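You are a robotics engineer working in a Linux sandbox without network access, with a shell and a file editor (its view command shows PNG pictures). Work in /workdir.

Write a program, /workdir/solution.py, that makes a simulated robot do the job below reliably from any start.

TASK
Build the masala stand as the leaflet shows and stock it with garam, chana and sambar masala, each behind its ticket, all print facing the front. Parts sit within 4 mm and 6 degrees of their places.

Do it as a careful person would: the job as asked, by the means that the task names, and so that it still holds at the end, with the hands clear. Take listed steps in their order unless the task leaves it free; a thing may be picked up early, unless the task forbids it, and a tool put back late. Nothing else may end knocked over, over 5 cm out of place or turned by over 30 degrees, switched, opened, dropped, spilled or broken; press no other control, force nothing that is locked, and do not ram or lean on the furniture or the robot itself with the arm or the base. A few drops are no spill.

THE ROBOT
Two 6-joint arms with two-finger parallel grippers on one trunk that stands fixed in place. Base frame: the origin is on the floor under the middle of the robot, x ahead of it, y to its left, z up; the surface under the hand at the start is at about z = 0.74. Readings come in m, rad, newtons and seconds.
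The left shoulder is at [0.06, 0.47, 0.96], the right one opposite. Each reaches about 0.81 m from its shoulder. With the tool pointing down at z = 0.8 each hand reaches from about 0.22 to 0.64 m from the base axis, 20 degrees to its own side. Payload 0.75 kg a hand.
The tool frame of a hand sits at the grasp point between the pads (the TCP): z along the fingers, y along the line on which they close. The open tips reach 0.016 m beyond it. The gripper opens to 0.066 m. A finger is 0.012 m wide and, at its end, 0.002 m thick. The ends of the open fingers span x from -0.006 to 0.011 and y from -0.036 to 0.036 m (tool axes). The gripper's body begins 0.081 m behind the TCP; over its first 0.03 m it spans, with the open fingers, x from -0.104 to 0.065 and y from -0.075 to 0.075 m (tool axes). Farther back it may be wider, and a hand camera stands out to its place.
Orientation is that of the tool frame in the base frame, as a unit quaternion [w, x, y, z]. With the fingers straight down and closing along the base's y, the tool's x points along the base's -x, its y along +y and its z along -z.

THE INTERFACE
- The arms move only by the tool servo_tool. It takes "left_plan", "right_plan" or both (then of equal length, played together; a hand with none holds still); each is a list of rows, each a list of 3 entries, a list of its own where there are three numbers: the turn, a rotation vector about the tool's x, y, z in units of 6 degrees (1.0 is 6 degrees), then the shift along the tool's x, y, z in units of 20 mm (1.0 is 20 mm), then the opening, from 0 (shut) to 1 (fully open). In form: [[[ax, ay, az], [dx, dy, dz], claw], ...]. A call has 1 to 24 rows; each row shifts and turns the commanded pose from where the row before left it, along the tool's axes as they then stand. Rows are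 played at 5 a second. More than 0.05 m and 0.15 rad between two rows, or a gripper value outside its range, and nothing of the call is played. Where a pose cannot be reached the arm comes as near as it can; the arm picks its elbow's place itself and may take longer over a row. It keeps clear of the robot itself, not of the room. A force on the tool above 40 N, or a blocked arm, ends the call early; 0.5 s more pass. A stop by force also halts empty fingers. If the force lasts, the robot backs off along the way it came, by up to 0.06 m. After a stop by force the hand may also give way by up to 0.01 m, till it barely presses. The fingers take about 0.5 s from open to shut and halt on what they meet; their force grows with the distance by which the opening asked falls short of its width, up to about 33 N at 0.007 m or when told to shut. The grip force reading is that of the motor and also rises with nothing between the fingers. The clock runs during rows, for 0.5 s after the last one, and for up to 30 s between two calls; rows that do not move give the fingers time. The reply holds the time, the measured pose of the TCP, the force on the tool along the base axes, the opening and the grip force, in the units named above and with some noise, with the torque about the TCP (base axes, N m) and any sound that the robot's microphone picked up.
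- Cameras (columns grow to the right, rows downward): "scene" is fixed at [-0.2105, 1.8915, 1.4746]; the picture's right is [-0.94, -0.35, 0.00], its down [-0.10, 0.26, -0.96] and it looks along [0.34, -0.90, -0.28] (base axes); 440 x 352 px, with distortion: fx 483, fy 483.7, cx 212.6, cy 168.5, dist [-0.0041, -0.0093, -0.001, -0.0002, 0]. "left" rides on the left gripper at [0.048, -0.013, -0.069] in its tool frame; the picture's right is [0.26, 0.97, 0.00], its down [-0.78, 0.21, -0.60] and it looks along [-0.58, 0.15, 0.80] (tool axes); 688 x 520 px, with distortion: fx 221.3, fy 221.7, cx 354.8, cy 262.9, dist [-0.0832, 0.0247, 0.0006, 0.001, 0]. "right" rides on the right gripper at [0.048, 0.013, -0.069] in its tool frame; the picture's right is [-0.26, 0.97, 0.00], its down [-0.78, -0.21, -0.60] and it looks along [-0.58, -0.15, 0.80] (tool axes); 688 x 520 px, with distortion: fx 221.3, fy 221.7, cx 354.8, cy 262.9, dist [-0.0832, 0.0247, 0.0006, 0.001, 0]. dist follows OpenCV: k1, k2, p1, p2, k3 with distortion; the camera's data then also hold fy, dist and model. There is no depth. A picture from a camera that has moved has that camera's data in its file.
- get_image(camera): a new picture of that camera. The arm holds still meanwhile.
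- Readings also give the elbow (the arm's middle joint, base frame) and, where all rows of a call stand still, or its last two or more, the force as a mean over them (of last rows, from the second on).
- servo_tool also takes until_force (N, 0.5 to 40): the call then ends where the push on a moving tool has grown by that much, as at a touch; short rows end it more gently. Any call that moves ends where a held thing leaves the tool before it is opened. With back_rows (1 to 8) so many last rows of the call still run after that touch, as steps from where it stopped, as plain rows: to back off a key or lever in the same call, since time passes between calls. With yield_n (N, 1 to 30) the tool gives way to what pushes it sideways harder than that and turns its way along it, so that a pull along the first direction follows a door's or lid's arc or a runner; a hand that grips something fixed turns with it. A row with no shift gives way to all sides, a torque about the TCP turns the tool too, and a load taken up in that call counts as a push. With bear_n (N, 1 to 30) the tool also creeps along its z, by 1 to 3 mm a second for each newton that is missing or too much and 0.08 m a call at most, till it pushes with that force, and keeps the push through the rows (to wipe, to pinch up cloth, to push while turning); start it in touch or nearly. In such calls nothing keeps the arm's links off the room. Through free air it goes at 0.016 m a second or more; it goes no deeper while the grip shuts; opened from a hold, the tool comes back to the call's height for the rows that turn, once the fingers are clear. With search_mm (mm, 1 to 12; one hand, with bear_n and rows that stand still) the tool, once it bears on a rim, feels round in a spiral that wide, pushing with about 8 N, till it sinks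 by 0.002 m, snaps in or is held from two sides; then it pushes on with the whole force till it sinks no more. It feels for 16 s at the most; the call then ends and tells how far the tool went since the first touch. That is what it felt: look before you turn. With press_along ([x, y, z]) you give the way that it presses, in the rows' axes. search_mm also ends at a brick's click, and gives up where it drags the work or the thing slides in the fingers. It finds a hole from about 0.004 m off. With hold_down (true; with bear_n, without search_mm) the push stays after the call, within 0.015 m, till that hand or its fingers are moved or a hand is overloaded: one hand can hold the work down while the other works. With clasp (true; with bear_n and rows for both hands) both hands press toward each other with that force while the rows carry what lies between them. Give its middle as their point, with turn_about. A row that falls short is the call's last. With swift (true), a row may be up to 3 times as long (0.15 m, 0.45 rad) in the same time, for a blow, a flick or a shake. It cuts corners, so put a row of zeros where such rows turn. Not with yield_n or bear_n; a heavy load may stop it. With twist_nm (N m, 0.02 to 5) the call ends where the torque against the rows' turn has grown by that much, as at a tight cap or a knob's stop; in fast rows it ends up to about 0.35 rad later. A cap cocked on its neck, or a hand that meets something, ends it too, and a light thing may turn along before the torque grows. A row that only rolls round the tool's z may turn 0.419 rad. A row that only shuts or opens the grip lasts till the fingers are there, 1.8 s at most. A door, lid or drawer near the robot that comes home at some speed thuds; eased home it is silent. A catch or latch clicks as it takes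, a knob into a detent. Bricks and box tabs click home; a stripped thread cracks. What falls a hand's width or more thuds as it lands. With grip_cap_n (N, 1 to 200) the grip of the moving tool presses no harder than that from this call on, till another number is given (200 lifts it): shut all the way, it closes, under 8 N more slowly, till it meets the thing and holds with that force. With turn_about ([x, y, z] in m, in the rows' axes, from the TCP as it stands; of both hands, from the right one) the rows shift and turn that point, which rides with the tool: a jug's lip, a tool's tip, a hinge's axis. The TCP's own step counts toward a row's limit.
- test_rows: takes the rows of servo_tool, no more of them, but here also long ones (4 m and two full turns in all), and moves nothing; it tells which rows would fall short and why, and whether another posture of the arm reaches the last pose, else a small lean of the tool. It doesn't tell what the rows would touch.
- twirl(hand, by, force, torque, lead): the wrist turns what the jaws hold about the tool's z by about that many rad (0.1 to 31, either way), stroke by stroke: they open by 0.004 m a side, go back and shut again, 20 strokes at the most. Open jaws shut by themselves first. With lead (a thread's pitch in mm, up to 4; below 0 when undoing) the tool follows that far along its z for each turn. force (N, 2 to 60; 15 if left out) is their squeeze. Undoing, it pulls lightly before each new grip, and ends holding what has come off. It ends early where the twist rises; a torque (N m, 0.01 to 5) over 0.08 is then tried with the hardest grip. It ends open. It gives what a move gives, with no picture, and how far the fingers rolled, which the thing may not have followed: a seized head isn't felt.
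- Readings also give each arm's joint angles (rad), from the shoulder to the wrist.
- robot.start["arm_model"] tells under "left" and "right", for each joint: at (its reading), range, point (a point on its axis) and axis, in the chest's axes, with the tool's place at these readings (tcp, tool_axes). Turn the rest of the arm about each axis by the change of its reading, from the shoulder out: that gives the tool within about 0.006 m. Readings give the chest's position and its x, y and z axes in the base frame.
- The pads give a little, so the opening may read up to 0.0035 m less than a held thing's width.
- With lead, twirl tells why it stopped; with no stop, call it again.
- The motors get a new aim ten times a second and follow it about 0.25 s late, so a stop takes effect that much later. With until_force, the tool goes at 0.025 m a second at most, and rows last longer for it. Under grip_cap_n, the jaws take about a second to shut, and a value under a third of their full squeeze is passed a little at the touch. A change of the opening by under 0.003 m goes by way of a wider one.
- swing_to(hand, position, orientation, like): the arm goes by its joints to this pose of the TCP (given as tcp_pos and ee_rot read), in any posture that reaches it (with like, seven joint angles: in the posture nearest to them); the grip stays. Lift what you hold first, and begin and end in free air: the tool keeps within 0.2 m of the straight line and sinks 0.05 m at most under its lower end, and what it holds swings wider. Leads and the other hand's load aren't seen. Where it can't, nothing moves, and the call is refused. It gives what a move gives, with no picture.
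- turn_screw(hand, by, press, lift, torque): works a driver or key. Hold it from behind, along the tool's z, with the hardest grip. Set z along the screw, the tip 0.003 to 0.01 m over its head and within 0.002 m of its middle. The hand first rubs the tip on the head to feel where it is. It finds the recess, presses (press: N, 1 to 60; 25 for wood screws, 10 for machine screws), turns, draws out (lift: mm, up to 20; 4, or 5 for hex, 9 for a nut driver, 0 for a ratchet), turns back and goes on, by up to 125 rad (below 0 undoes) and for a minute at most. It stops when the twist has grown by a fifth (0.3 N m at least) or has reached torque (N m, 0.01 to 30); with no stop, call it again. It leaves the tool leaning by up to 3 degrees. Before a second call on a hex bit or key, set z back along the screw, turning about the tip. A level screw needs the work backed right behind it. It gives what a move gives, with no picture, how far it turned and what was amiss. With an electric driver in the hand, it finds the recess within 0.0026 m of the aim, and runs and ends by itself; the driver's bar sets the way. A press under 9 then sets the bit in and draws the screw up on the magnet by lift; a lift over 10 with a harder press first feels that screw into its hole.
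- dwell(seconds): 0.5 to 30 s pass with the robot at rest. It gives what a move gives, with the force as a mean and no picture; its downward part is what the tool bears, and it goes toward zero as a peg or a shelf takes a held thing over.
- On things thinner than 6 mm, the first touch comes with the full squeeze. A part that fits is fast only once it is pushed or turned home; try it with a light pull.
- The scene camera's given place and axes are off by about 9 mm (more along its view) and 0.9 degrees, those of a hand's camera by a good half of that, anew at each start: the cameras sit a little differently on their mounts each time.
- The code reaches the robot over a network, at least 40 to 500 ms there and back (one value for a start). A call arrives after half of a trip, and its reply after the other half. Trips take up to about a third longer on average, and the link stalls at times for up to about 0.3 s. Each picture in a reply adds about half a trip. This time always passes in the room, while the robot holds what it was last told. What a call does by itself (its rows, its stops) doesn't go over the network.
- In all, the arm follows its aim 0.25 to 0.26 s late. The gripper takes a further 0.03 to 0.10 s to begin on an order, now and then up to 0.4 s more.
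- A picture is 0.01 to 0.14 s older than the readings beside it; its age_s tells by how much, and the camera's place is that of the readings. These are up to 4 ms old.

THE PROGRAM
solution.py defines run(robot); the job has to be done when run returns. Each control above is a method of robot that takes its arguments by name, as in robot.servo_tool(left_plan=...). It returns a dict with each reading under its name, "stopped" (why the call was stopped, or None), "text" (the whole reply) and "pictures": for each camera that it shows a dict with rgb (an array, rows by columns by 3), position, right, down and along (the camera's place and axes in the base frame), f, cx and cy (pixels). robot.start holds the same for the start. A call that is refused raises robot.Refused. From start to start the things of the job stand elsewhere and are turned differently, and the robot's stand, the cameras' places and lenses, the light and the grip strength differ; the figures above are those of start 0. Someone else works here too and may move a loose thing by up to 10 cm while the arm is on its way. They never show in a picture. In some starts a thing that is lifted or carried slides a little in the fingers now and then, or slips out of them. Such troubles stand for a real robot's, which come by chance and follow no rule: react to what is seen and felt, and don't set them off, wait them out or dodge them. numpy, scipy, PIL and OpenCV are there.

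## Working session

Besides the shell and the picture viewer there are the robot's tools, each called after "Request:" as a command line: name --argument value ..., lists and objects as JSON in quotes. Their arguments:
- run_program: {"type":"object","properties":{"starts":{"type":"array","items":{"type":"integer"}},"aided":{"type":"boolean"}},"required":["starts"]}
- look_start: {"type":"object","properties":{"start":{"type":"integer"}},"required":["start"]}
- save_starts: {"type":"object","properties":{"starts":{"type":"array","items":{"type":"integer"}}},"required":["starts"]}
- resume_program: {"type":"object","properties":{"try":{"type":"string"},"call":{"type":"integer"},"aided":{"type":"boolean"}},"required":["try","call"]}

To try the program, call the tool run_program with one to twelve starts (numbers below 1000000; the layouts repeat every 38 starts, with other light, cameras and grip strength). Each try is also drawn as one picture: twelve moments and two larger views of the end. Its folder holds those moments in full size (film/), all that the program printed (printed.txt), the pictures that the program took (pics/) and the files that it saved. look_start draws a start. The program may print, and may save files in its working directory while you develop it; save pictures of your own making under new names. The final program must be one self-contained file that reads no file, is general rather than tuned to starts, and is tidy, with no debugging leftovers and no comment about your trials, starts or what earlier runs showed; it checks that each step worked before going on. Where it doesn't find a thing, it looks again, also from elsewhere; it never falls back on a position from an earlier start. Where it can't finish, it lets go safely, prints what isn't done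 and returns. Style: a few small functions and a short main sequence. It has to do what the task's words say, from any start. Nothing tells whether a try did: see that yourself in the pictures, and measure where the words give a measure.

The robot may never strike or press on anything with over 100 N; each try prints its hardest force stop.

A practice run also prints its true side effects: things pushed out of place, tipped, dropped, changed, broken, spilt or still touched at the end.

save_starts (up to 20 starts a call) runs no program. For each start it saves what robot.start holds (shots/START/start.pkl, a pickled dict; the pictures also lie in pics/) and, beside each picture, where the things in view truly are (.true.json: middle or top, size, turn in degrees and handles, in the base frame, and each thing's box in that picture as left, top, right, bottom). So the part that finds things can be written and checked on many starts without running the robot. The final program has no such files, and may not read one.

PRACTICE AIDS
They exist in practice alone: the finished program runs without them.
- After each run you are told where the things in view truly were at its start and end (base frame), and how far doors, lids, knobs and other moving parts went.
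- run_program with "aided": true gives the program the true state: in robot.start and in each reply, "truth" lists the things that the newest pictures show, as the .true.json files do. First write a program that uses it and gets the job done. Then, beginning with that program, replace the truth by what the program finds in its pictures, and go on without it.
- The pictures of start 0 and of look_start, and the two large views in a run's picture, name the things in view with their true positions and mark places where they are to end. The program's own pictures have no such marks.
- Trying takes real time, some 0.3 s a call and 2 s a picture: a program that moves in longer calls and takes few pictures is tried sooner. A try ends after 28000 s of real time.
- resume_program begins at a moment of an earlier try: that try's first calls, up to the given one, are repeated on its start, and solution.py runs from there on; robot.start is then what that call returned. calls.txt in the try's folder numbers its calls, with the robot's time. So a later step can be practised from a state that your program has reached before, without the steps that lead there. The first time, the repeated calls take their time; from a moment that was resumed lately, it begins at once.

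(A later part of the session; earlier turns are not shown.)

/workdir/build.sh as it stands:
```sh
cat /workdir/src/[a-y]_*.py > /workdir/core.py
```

View /workdir/v/a.png

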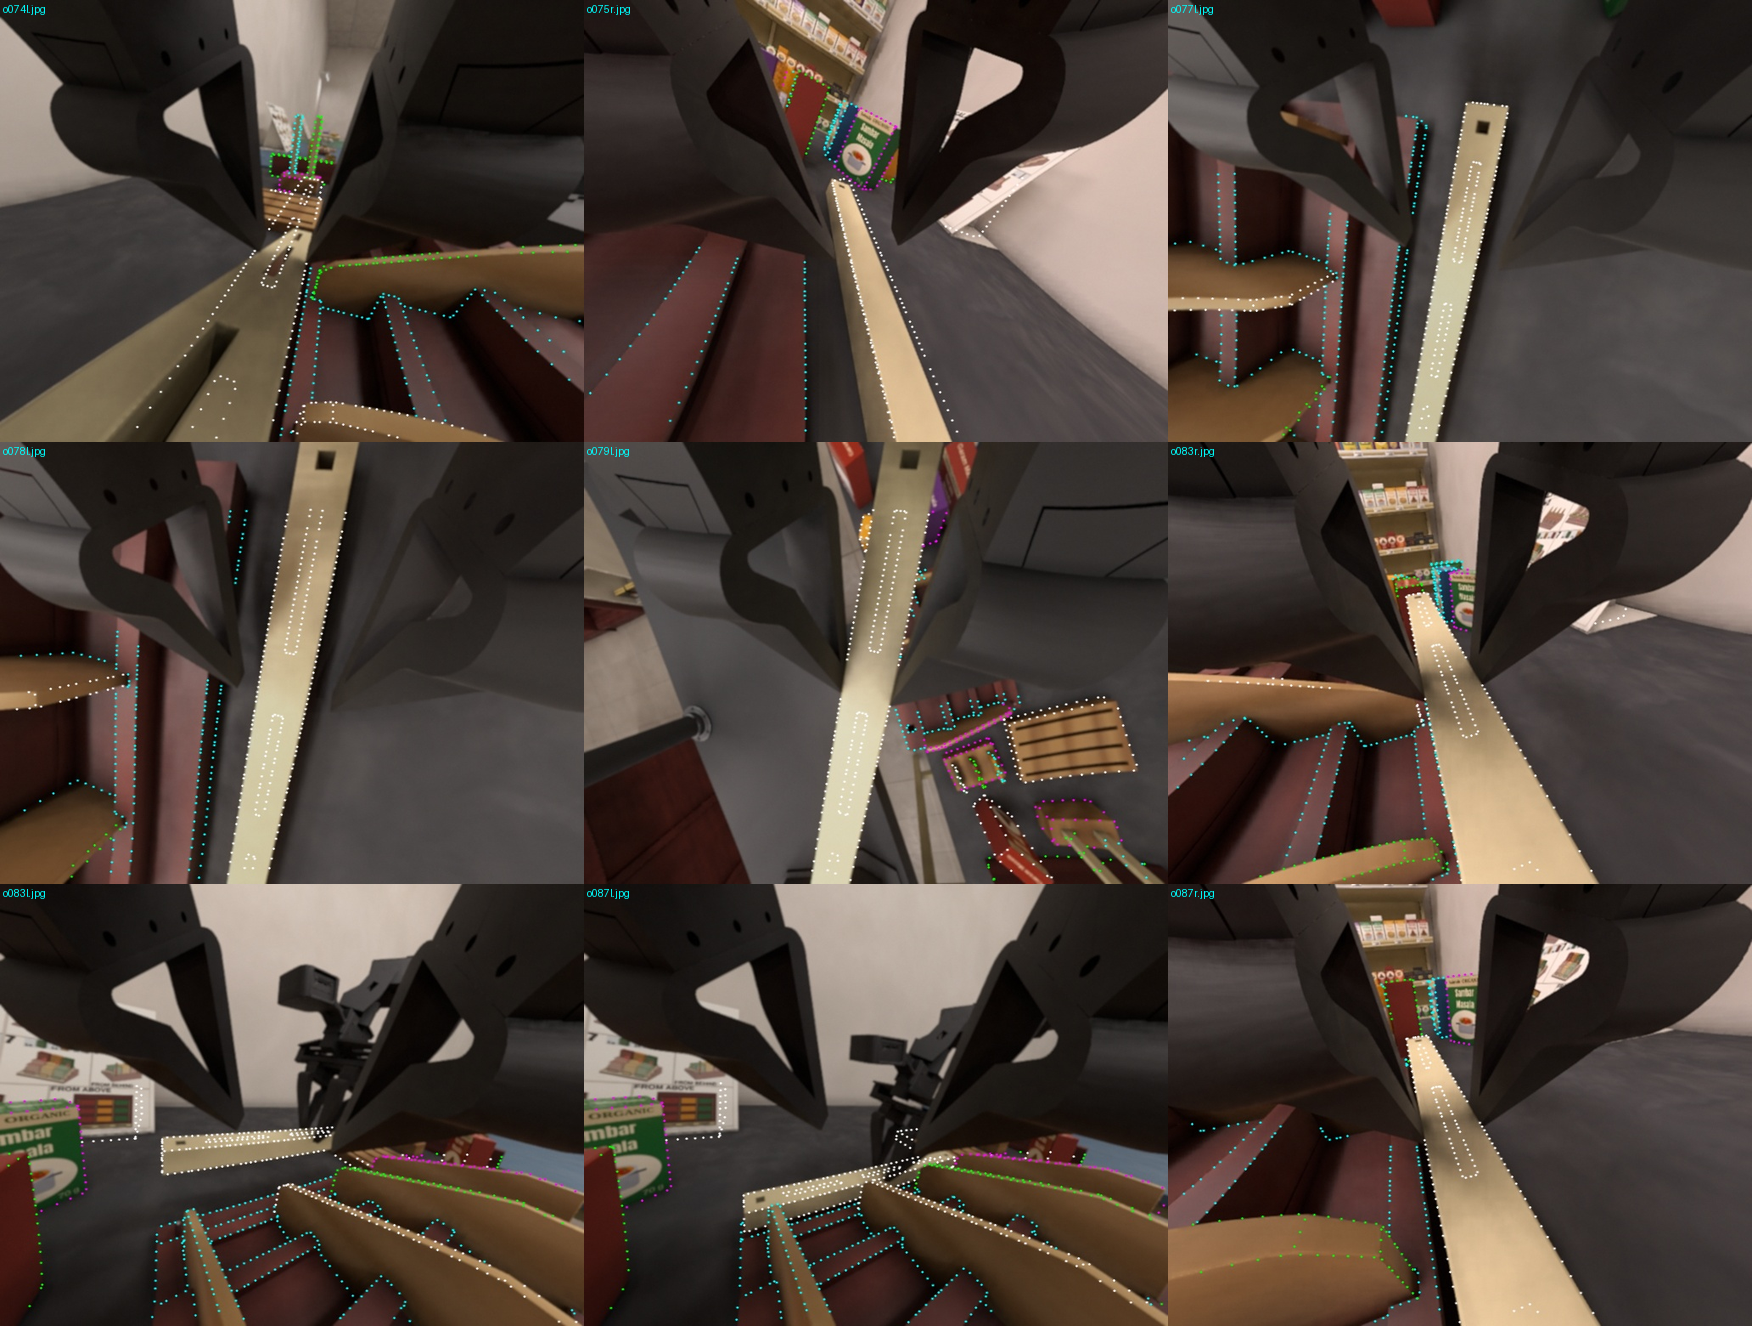

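```bash
cd /workdir && grep -n -E "rail|pull |stretch" runs/036_start239/printed.txt | head -24 | cut -c1-150; cat devrun.py; ls *.py | tr '\n' ' '; cat mk.sh; grep -l resume *.py *.sh; grep -H "plan .* rail" runs/03[2356]_*/printed.txt | grep -v 036_start239 | awk '{print $6}' | cut -d, -f2 | sort | uniq -c
```

```text
2: 67 stretch 0.715
3: 67 pull right (22, 33.5, 80, 13, 0) to [0.388, -0.019, 1.589] 0.582 ['sign', 'rail']
25:118 plan 8.3 rail l (0,16,10,camdn)
27:121 place rail 0.66 -0.7 0.1 0.0 | -0.0 -0.0 -0.1 
29:125 place rail 0.78 -0.3 1.1 0.0 | -0.0 0.0 0.2 
31:128 plan 7.8 rail l (-2,16,10,camdn)
32:133 o9 l d3/7 rail*:0.88/169
67:203 stretch 0.579
229:420 ==== rail [   0. -106.] t=1116 cpu=111
230:420 plan 7.2 rail l (0,21,28,camdn)
232:425 place rail 0.84 4.0 1.9 -0.0 | -0.0 -0.0 2.1 
234:429 place rail 0.86 0.7 -2.8 0.0 | -0.0 0.0 -0.3 
236:431 plan 1.1 rail l (1,22,28,camdn)
238:439 o74 l d1/5 r d2/4 base:0.77/388 rail*:0.19/301
239:439 slid rail 0.88 4.0 0.1 4.5 | 0.0 22.7 0.2
244:440 TROUBLE the rail slipped out of the fingers || stopped in row 7 (left hand): the held thing left the tool; the commanded pose is now the measu
245:468 relocated rail True on None tilt 57 -6.0 -47.4 -54.1 | 57.2 13.6 -7.9 l:w0.0 F3,2,3
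246:468 plan 24.3 rail rlr (18,10,90,camup) (45,16,60,camup) (0,16,20,camdn)
248:472 place rail 0.54 -6.4 -0.5 0.8 | 0.0 -0.1 -0.0 l:w0.0 F3,2,3
249:476 o76 r d4/16 base:0.22/36 rail:0.36/151
250:476 place rail 0.36 5.2 -2.3 3.6 | -0.0 0.2 0.2 l:w0.0 F3,2,3
251:476 TROUBLE the rail is not where it was || 
252:505 relocated rail True on None tilt 0 -0.6 -10.4 -3.0 | -57.1 0.0 0.3 l:w0.0 F3,1,0
253:505 plan 10.2 rail lr (45,16,45,camup) (0,16,20,camdn)
"""dev wrapper: records every call, so that runs can be replayed offline"""
import pickle,time,numpy as np,traceback
np.set_printoptions(precision=1,suppress=True,linewidth=200)
class Rec:
    def __init__(s,robot): s._r=robot;s.start=robot.start;s.Refused=robot.Refused;s.log=[('start',{},robot.start)]
    def __getattr__(s,n):
        def call(**k):
            r=getattr(s._r,n)(**k);s.log.append((n,k,{a:b for a,b in r.items() if a!='pictures'}))
            if r.get('stopped') or heard(r): print(len(s.log)-1,'!!',r.get('stopped'),heard(r),flush=True)
            return r
        return call
    def truth(s): return next(r['truth'] for n,k,r in s.log[::-1] if r.get('truth'))
    def save(s,name='calls.pkl'): pickle.dump(s.log,open(name,'wb'))
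def dump(room,name,**more):
    rs=[h.robot for h in room.hands]
    for h in room.hands: h.robot=None
    for v in more.get('views',[]):
        for k in('edge_distance','hsv','smooth'): v.__dict__.pop(k,None)
    pickle.dump(dict(room=room,**more),open(name,'wb'))
    for h,r in zip(room.hands,rs): h.robot=r
def against(room,truth):
    """errors against truth after removing the planar gauge"""
    P=np.array([t['centre'][:2] for t in truth]);A=np.array([t.pose[:2,3] for t in room.things]);Q=A[np.linalg.norm(P[:,None]-A,axis=2).argmin(1)]
    p,q=P-P.mean(0),Q-Q.mean(0);a=np.arctan2((q[:,0]*p[:,1]-q[:,1]*p[:,0]).sum(),(p*q).sum());R=np.array([[np.cos(a),-np.sin(a)],[np.sin(a),np.cos(a)]])
    return 'gauge %s %.1f mrad, worst %.1f mm'%((P.mean(0)-Q.mean(0))*1e3,a*1e3,np.linalg.norm(q@R.T-p,axis=1).max()*1e3)
def load(path,robot):
    d=pickle.load(open('/workdir/runs/'+path,'rb'))
    for h in d['room'].hands: h.robot=robot
    return d
import core,cv2,os
from core import MM,DEG
def fmt(e): return ' '.join(f'{x:.1f}' for x in e[:3]*1e3)+' | '+' '.join(f'{x:.1f}' for x in e[3:]/DEG)
def watch(room,pics=True):
    """prints notes, saves overlays"""
    import dv;n=[0];t0=time.time();known=[]
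    def NOTE(what,views=(),hits=None,error=None,chain=None,seat=None,before=None,thing=None,fit=None,views_all=None,bias=None,**k):
        robot=room.hands[0].robot;s=f'{len(robot.log)-1:3d} {what}'
        if what=='slid':
            if np.abs(before-thing.local).max()<1e-4: return
            s+=f' {thing.name} {fit:.2f} '+fmt(core.to_vector(core.inv(thing.pivot)@core.inv(before)@thing.local@thing.pivot))
        if seat:
            TRUEWORD[0]=seat.name.split()[-1];s=f'{len(robot.log)-1:3d} ==== {seat.name} {seat.local[:2,3]*1e3} t={time.time()-t0:.0f}';keep(room,f'k{len(robot.log)-1}')
        if views_all is not None and what!='surveyed':
            for k,view in enumerate(views_all): cv2.imwrite(f'r{len(robot.log)-1:04d}_{k}.jpg',dv.overlay(view,room.things,1,False,6)[::-1,::-1,::-1])
        if views: n[0]+=1;s=f'{len(robot.log)-1:3d} o{n[0]}'
        for view in views:
            if pics: cv2.imwrite(f'o{n[0]:03d}{view.arm.name[0]}.jpg',dv.overlay(view,room.things,1,False,6)[::-1,::-1,::-1])
            d=core.to_vector(core.inv(view.arm.true_pose(view.q))@view.arm.pose)*1e3
            s+=f' {view.arm.name[0]} d{np.linalg.norm(d[:3]):.0f}/{np.linalg.norm(d[3:]):.0f}'
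        if hits: s+=' '+' '.join(f'{t.name[:4]}{"*"*(t.carrier in room.hands)}:{core.share(h):.2f}/{len(h)}' for t,h in hits.items() if t.carrier in room.hands or t.name=='base' and len(h)>20 or len(h)>40 and core.share(h)<.45)
        if error is not None: s+=' '+fmt(error)
        if bias is not None: s+=' b '+fmt(np.r_[bias,0,0,0]).split('|')[0]
        if what=='surveyed' or what.startswith('stretch'): keep(room,f'k{len(robot.log)-1}')
        if chain: s+=' '+' '.join(f'({(g@core.PAD)[0,3]*1e3:.0f},{(g@core.PAD)[2,3]*1e3:.0f},{np.degrees(np.arccos(-g[2,2])):.0f},cam{"up" if g[2,0]>0 else "dn"})' for h,g in chain)
        if error is not None: s+=' '+' '.join(f'{h.name[0]}:w{h.width*1e3:.1f} F'+','.join(f'{x:.0f}' for x in h.force) for h in room.hands if h.held or h.opening==0)
        if what.split()[0] in('hover','left','stuck') and robot.log[-1][2].get('truth'): s+='  TRUE '+true_rel(robot,TRUEWORD[0])
        if what.startswith('TROUBLE'): s+=' || '+' '.join(str(r['stopped'])+str(heard(r)) for _,_,r in robot.log[-3:] if r.get('stopped') or heard(r))
        print(s,flush=True)
    core.NOTE=NOTE
TRUEWORD=['divider']
def resume_survey(s,robot):
    import dv;d=dv.redone.__wrapped__(s) if hasattr(dv.redone,'__wrapped__') else dv.redone(s);room=d['room'];dv.furnish(room,s)
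    for h in room.hands: h.robot=robot;h.drift=np.eye(4)
    return room
def keep(room,name):
    passes,room.passes=room.passes,{}
    saved=[(h.robot,h.reply,h.view) for h in room.hands]
    for h in room.hands:
        h.robot=None;h.reply=None;h.view=None
    names={id(v):k for k,v in vars(core).items() if isinstance(v,core.Shape)}
    class P(pickle.Pickler):
        def persistent_id(s,o): return names.get(id(o)) if isinstance(o,core.Shape) else None
    P(open(name+'.pkl','wb')).dump(room);room.passes=passes
    for h,r in zip(room.hands,saved): h.robot,h.reply,h.view=r
def fetch(path,robot):
    class U(pickle.Unpickler):
        def persistent_load(s,k): return getattr(core,k)
    room=U(open('/workdir/runs/'+path+'.pkl','rb')).load()
    for h in room.hands: h.robot=robot
    for t in room.things: t.__dict__.setdefault('homes',[])
    for st in room.steps:
        for seat in st: seat.__dict__.setdefault('aside',0)
    return room
def heard(r): return [l for l in r['text'].split('\n') if any(w in l for w in('went','sound','click','thud','hear','micro'))]
def true_rel(robot,name,near=None):
    """true poses of things with this word in their name, in the true base's frame (mm)"""
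    T=robot.truth();b=next((t for t in T if 'stand base' in t['name']),None)
    if b is None: return 'no base in truth'
    B=core.inv(core.planar(*b['centre'][:2],b['yaw']*DEG));out=[]
    for t in T:
        p=core.apply(B,t['centre'])*1e3
        if name in t['name'] and abs(p[0])<170 and abs(p[1])<135: out.append(f"{t['name'].split()[-1]}({p[0]:.0f},{p[1]:.0f}) foot {t['foot_top_z'][0]*1e3-740:.0f} top {t['foot_top_z'][1]*1e3-740:.0f} yaw {(t['yaw']-b['yaw']+180)%360-180:.0f} tilt {t['tilt']}")
    return '; '.join(out)
an6.py an9.py ba0.py cal.py changes.py core.py core_030.py dev.py devrun.py drive_full.py dv.py e1.py e2.py e3.py ed.py fake.py final.py final_solution.py fing0.py fing1.py fitbase.py kin.py lay.py mont.py redo.py replay.py shp.py solution.py t1.py t10.py t11.py t12.py t13.py t14.py t15.py t16.py t17.py t18.py t19.py t2.py t20.py t21.py t22.py t23.py t24.py t25.py t26.py t27.py t28.py t29.py t3.py t30.py t31.py t32.py t33.py t34.py t35.py t36.py t37.py t38.py t39.py t4.py t40.py t41.py t42.py t43.py t44.py t45.py t46.py t47.py t48.py t49.py t5.py t50.py t51.py t52.py t53.py t54.py t55.py t56.py t57.py t58.py t59.py t6.py t60.py t61.py t7.py t70.py t71.py t72.py t73.py t74.py t8.py t9.py tab.py tail_dev.py vis.py cd /workdir; sh build.sh; cat core.py tail_dev.py > solution.py
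devrun.py
      2 
      2 11
      1 12
      1 13
      4 14
     10 15
     57 16
      9 17
      1 18
      1 21
      1 22
     25 l
     28 r
```

```bash
cd /workdir; ls; wc -l src/*.py; cat src/f_trace.py
```

```text
M0.pkl
__pycache__
an6.py
an9.py
ba0.py
base5.pkl
base5b.pkl
base5c.pkl
bg
build.sh
c5.npy
cal.py
cal15r.pkl
changes.py
core.py
core_030.py
dev.py
devrun.py
dig.sh
drive_full.py
dv.py
e1.py
e2.py
e3.py
ed.py
f0.txt
f1.txt
fake.py
final.py
final_solution.py
fing.pkl
fing0.py
fing1.py
fitbase.py
kin.py
lay.py
lines.sh
mk.sh
mont.py
mounts.pkl
o1.txt
o2.txt
pics
redo.py
replay.py
rooms
runs
shots
shp.py
solution.py
src
src_028
src_029
src_030b
src_031
src_032
src_033
src_035
src_036
start0
t1.py
t10.py
t11.py
t12.py
t13.py
t14.py
t15.py
t16.py
t17.py
t18.py
t19.py
t2.py
t20.py
t21.py
t22.py
t23.py
t24.py
t25.py
t26.py
t27.py
t28.py
t29.py
t3.py
t30.py
t31.py
t31_all.txt
t32.py
t33.py
t34.py
t35.py
t36.py
t37.py
t38.py
t39.py
t4.py
t40.py
t41.py
t42.py
t43.py
t44.py
t45.py
t46.py
t47.py
t48.py
t49.py
t5.py
t50.py
t51.py
t52.py
t53.py
t54.py
t55.py
t56.py
t57.py
t58.py
t59.py
t6.py
t60.py
t61.py
t7.py
t70.py
t71.py
t72.py
t73.py
t74.py
t8.py
t9.py
tab.py
tail_dev.py
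v
vis.py
    99 src/a_geometry.py
   138 src/b_shapes.py
    83 src/c_arm.py
   173 src/d_view.py
   122 src/e_fit.py
   162 src/f_find.py
   136 src/f_trace.py
   196 src/g_hand.py
   223 src/h_room.py
   178 src/i_plan.py
   189 src/j_stand.py
   314 src/k_act.py
   134 src/l_seat.py
   123 src/m_job.py
     6 src/y_dev.py
  2276 total
# ---------------------------------------------------------------- finding a part that has fallen

PART_COLOURS = {DIVIDER: ["wood"], POST: ["cream"], RAIL: ["cream"], SIGN: ["maroon", "chana"]}
QUARTER_TURNS = Rotation.create_group("O")


def colours_of(thing):
    return PART_COLOURS.get(thing.shape) or [KINDS[thing.name][1] if thing.name in KINDS else thing.name.split()[0]]


def silhouette(view, things):
    mask = np.zeros(view.free.shape, np.uint8)
    for corners in (apply(inv(view.camera) @ thing.pose, piece) for thing in things for piece in thing.shape.pieces):
        if corners[:, 2].min() > 0.02:
            cv2.fillConvexPoly(mask, cv2.convexHull(view.pixels(corners).round().astype(np.int32)), 1)
    return cv2.dilate(mask, np.ones((3, 3))) > 0


def evidence(thing, view, others):
    """For each pixel, how far it speaks for the part being seen there, or below zero against it."""
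    own = cv2.morphologyEx(np.max([view.coloured(colour) for colour in colours_of(thing)], 0), cv2.MORPH_CLOSE, np.ones((5, 5))) > 0
    alike = silhouette(view, [other for other in others if set(colours_of(other)) & set(colours_of(thing))])
    return np.float32(np.select([own & alike, own, silhouette(view, others), view.coloured("table") > 0], [0.1, 1, -0.3, -1], 0.2)) * view.free


def relief(things, hollows):
    """A map of the height of all that stands on the table, with hollows where these other things would be."""
    chart = np.full((len(GRID_X), len(GRID_Y)), TABLE, np.float32)
    pieces = sorted((apply(thing.pose, piece) for thing in things for piece in thing.shape.pieces), key=lambda piece: piece[:, 2].max())
    for piece, level in [(piece, max) for piece in pieces] + [(apply(thing.pose, thing.shape.corners), min) for thing in hollows]:
        cv2.fillConvexPoly(chart, cv2.convexHull(on_chart(piece).round().astype(np.int32)), level(piece[:, 2]))
    return cv2.erode(chart, np.ones((3, 3)))


class Search:
    """Rates many poses of a convex part at once, by its colour and its edges in the pictures. Poses are given by the part's middle."""

    def __init__(self, thing, views, others):
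        self.shape, self.middle = thing.shape, thing.shape.middle
        hull = ConvexHull(thing.shape.corners - self.middle)
        triangles = hull.points[hull.simplices]
        areas = np.linalg.norm(np.cross(triangles[:, 1] - triangles[:, 0], triangles[:, 2] - triangles[:, 0]), axis=1)
        chosen = np.searchsorted(areas.cumsum() / areas.sum(), (np.arange(160) + 0.5) / 160)
        self.skin = (np.random.dirichlet((1, 1, 1), len(chosen))[..., None] * triangles[chosen]).sum(1)
        points, ways = thing.shape.edges
        self.edges, self.ways = (values[::len(points) // 70] for values in (points - self.middle, ways))
        self.planes, self.skin_planes = hull.equations, hull.equations[chosen]
        self.borders = np.abs(self.planes[:, :3] @ self.edges.T + self.planes[:, 3:]) < 0.01 * MM
        self.feet = np.r_[hull.points, self.edges]
        self.sights = [(view, evidence(thing, view, others), view.edge_distance) for view in views]
        self.ground = relief(others, thing.homes)

    def depth(self, places, turns):
        """The shift that brings the part, from each place, to rest on what is below it."""
        feet = places[:, None] + self.feet @ turns.inv().as_matrix()
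        ground = sample(self.ground, on_chart(feet), cv2.INTER_NEAREST).clip(TABLE)
        return np.outer((ground - feet[..., 2]).max(1), (0, 0, 1))

    def merit(self, places, turns):
        back, covered, edged, count = np.float32(turns.inv().as_matrix()), 0, 0, 20
        for view, colour, distance in self.sights:
            axes, ray = back @ np.float32(view.camera[:3, :3]), np.float32(places - view.camera[:3, 3])
            project = lambda points: view.pixels(np.float32(points) @ axes + (ray @ np.float32(view.camera[:3, :3]))[:, None])
            eye = np.c_[-(back @ ray[..., None])[..., 0], np.ones(len(ray))] / np.linalg.norm(ray, axis=1, keepdims=True)
            covered += ((eye @ self.skin_planes.T).clip(0) * sample(colour, project(self.skin))).mean(1)
            pixels = project(self.edges)
            along = project(self.edges + 0.002 * self.ways) - pixels
            way = np.round(np.arctan2(along[..., 1], along[..., 0]) / np.pi * 8).astype(int) % 8
            u, v = np.moveaxis(pixels.round().astype(int).clip(0, np.subtract(colour.shape[::-1], 1)), -1, 0)
            weight = ((eye @ self.planes.T > 0) @ self.borders) * view.free[v, u] * np.linalg.norm(along, axis=2)
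            edged += (weight * (1 - np.minimum(distance[way, v, u] / 12, 1))).sum(1)
            count += weight.sum(1)
        return 4 * covered / len(self.sights) + edged / count

    def likeliest(self, poses, count=8):
        """The best poses, no two alike, that many random tries climb to from about these ones."""
        starts = np.array(poses)[np.random.randint(len(poses), size=12000)] @ shift(*self.middle)
        size = np.random.rand(len(starts), 1) ** 0.7
        places = starts[:, :3, 3] + 0.16 * size ** 2 * np.random.uniform(-1, 1, (len(starts), 3))
        turns = Rotation.from_rotvec(size * np.random.randn(len(starts), 3) * (0, 0, 0.8)) * Rotation.from_matrix(starts[:, :3, :3])
        yaws = Rotation.from_rotvec(np.outer(np.random.rand(len(starts) // 2), (0, 0, 7)))
        turns[::2] = yaws * QUARTER_TURNS[np.random.randint(24, size=len(yaws))]
        places += self.depth(places, turns)
        merits, levers = self.merit(places, turns), np.sqrt((self.skin ** 2).sum(1).mean() - (self.skin ** 2).mean(0)) * 2
        for k, size in enumerate(np.geomspace(0.02, 0.001, 240)):
            keep = np.argsort(-merits)[:int(400 * 0.5 ** (k / 80))]
            places, turns, merits = places[keep], turns[keep], merits[keep]
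            steps = size * np.random.randn(2, len(keep), 3) * (np.random.rand(2, len(keep), 3) < 0.4)
            new_places, new_turns = places + turns.apply(steps[0]), turns * Rotation.from_rotvec(steps[1] / levers)
            new_places += self.depth(new_places, new_turns)
            better = np.flatnonzero((new_merits := self.merit(new_places, new_turns)) > merits)
            places[better], merits[better], turns[better] = new_places[better], new_merits[better], new_turns[better]
        kept = []
        for k in np.argsort(-merits):
            pose = from_vector(np.r_[places[k], turns[k].as_rotvec()]) @ shift(*-self.middle)
            if len(kept) < count and all(mismatch(self.shape, pose, other) > 0.005 for _, other in kept):
                kept.append((merits[k], pose))
        return kept


def mismatch(shape, one, other):
    """How far the corners of a shape at one pose lie from those at another."""
    return cdist(apply(one, shape.corners), apply(other, shape.corners)).min(1).max()


def orient(thing, views, scene, last):
    """Of the ways round in which a part fills the same space, takes the one that its print and its last pose speak for."""
    middle, trials = shift(*thing.shape.middle), []
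    for pose in thing.pose @ middle @ np.array([np.eye(4)] + [turn(k, np.pi) for k in range(3) if thing.shape is not DIVIDER]) @ inv(middle):
        thing.local = pose
        printed = np.clip(facing(thing, views, scene), -1, 1) if thing.shape in PRINTS else 0
        trials.append((pose, FIXED, (pose[:3, :3] * last[:3, :3]).sum() / 4 + printed / 2))
    return best_fit(thing, views, scene, trials)


def trace(thing, views, scene):
    """Finds a part that has fallen, however it lies, and what it rests on."""
    last, others = thing.pose, [other for other in scene if other is not thing]
    search = Search(thing, views, others)
    thing.put(last, None)
    best_fit(thing, views, scene, [(pose, LOOSE, merit) for merit, pose in search.likeliest([last] + [home.pose for home in thing.homes])])
    homes = [home.pose for home in thing.homes if mismatch(thing.shape, home.pose, thing.pose) < 0.012]
    best_fit(thing, views, scene, [(thing.pose, FIXED, 0)] + [(pose, IN_RACK, 0.15) for pose in homes])
    if orient(thing, views, scene, last) < 0.45:
        thing.local = last
        return False
    sunk = search.depth(apply(thing.pose, thing.shape.middle)[None], Rotation.from_matrix(thing.pose[None, :3, :3]))[0, 2]
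    thing.local = shift(z=sunk * (-0.003 < sunk < 0.007)) @ thing.pose
    touched = sorted(Obstacles(others).near([(thing.shape, thing.pose)], 0.005), key=lambda contact: contact[1])
    if touched and bounds(thing.shape, thing.pose)[0][2] > TABLE + 0.003:
        thing.put(thing.pose, touched[0][0].lowest)
    elif thing.pose[2, 2] > 0.995:
        thing.local = planar(*place_of(thing.pose))
    return True
```

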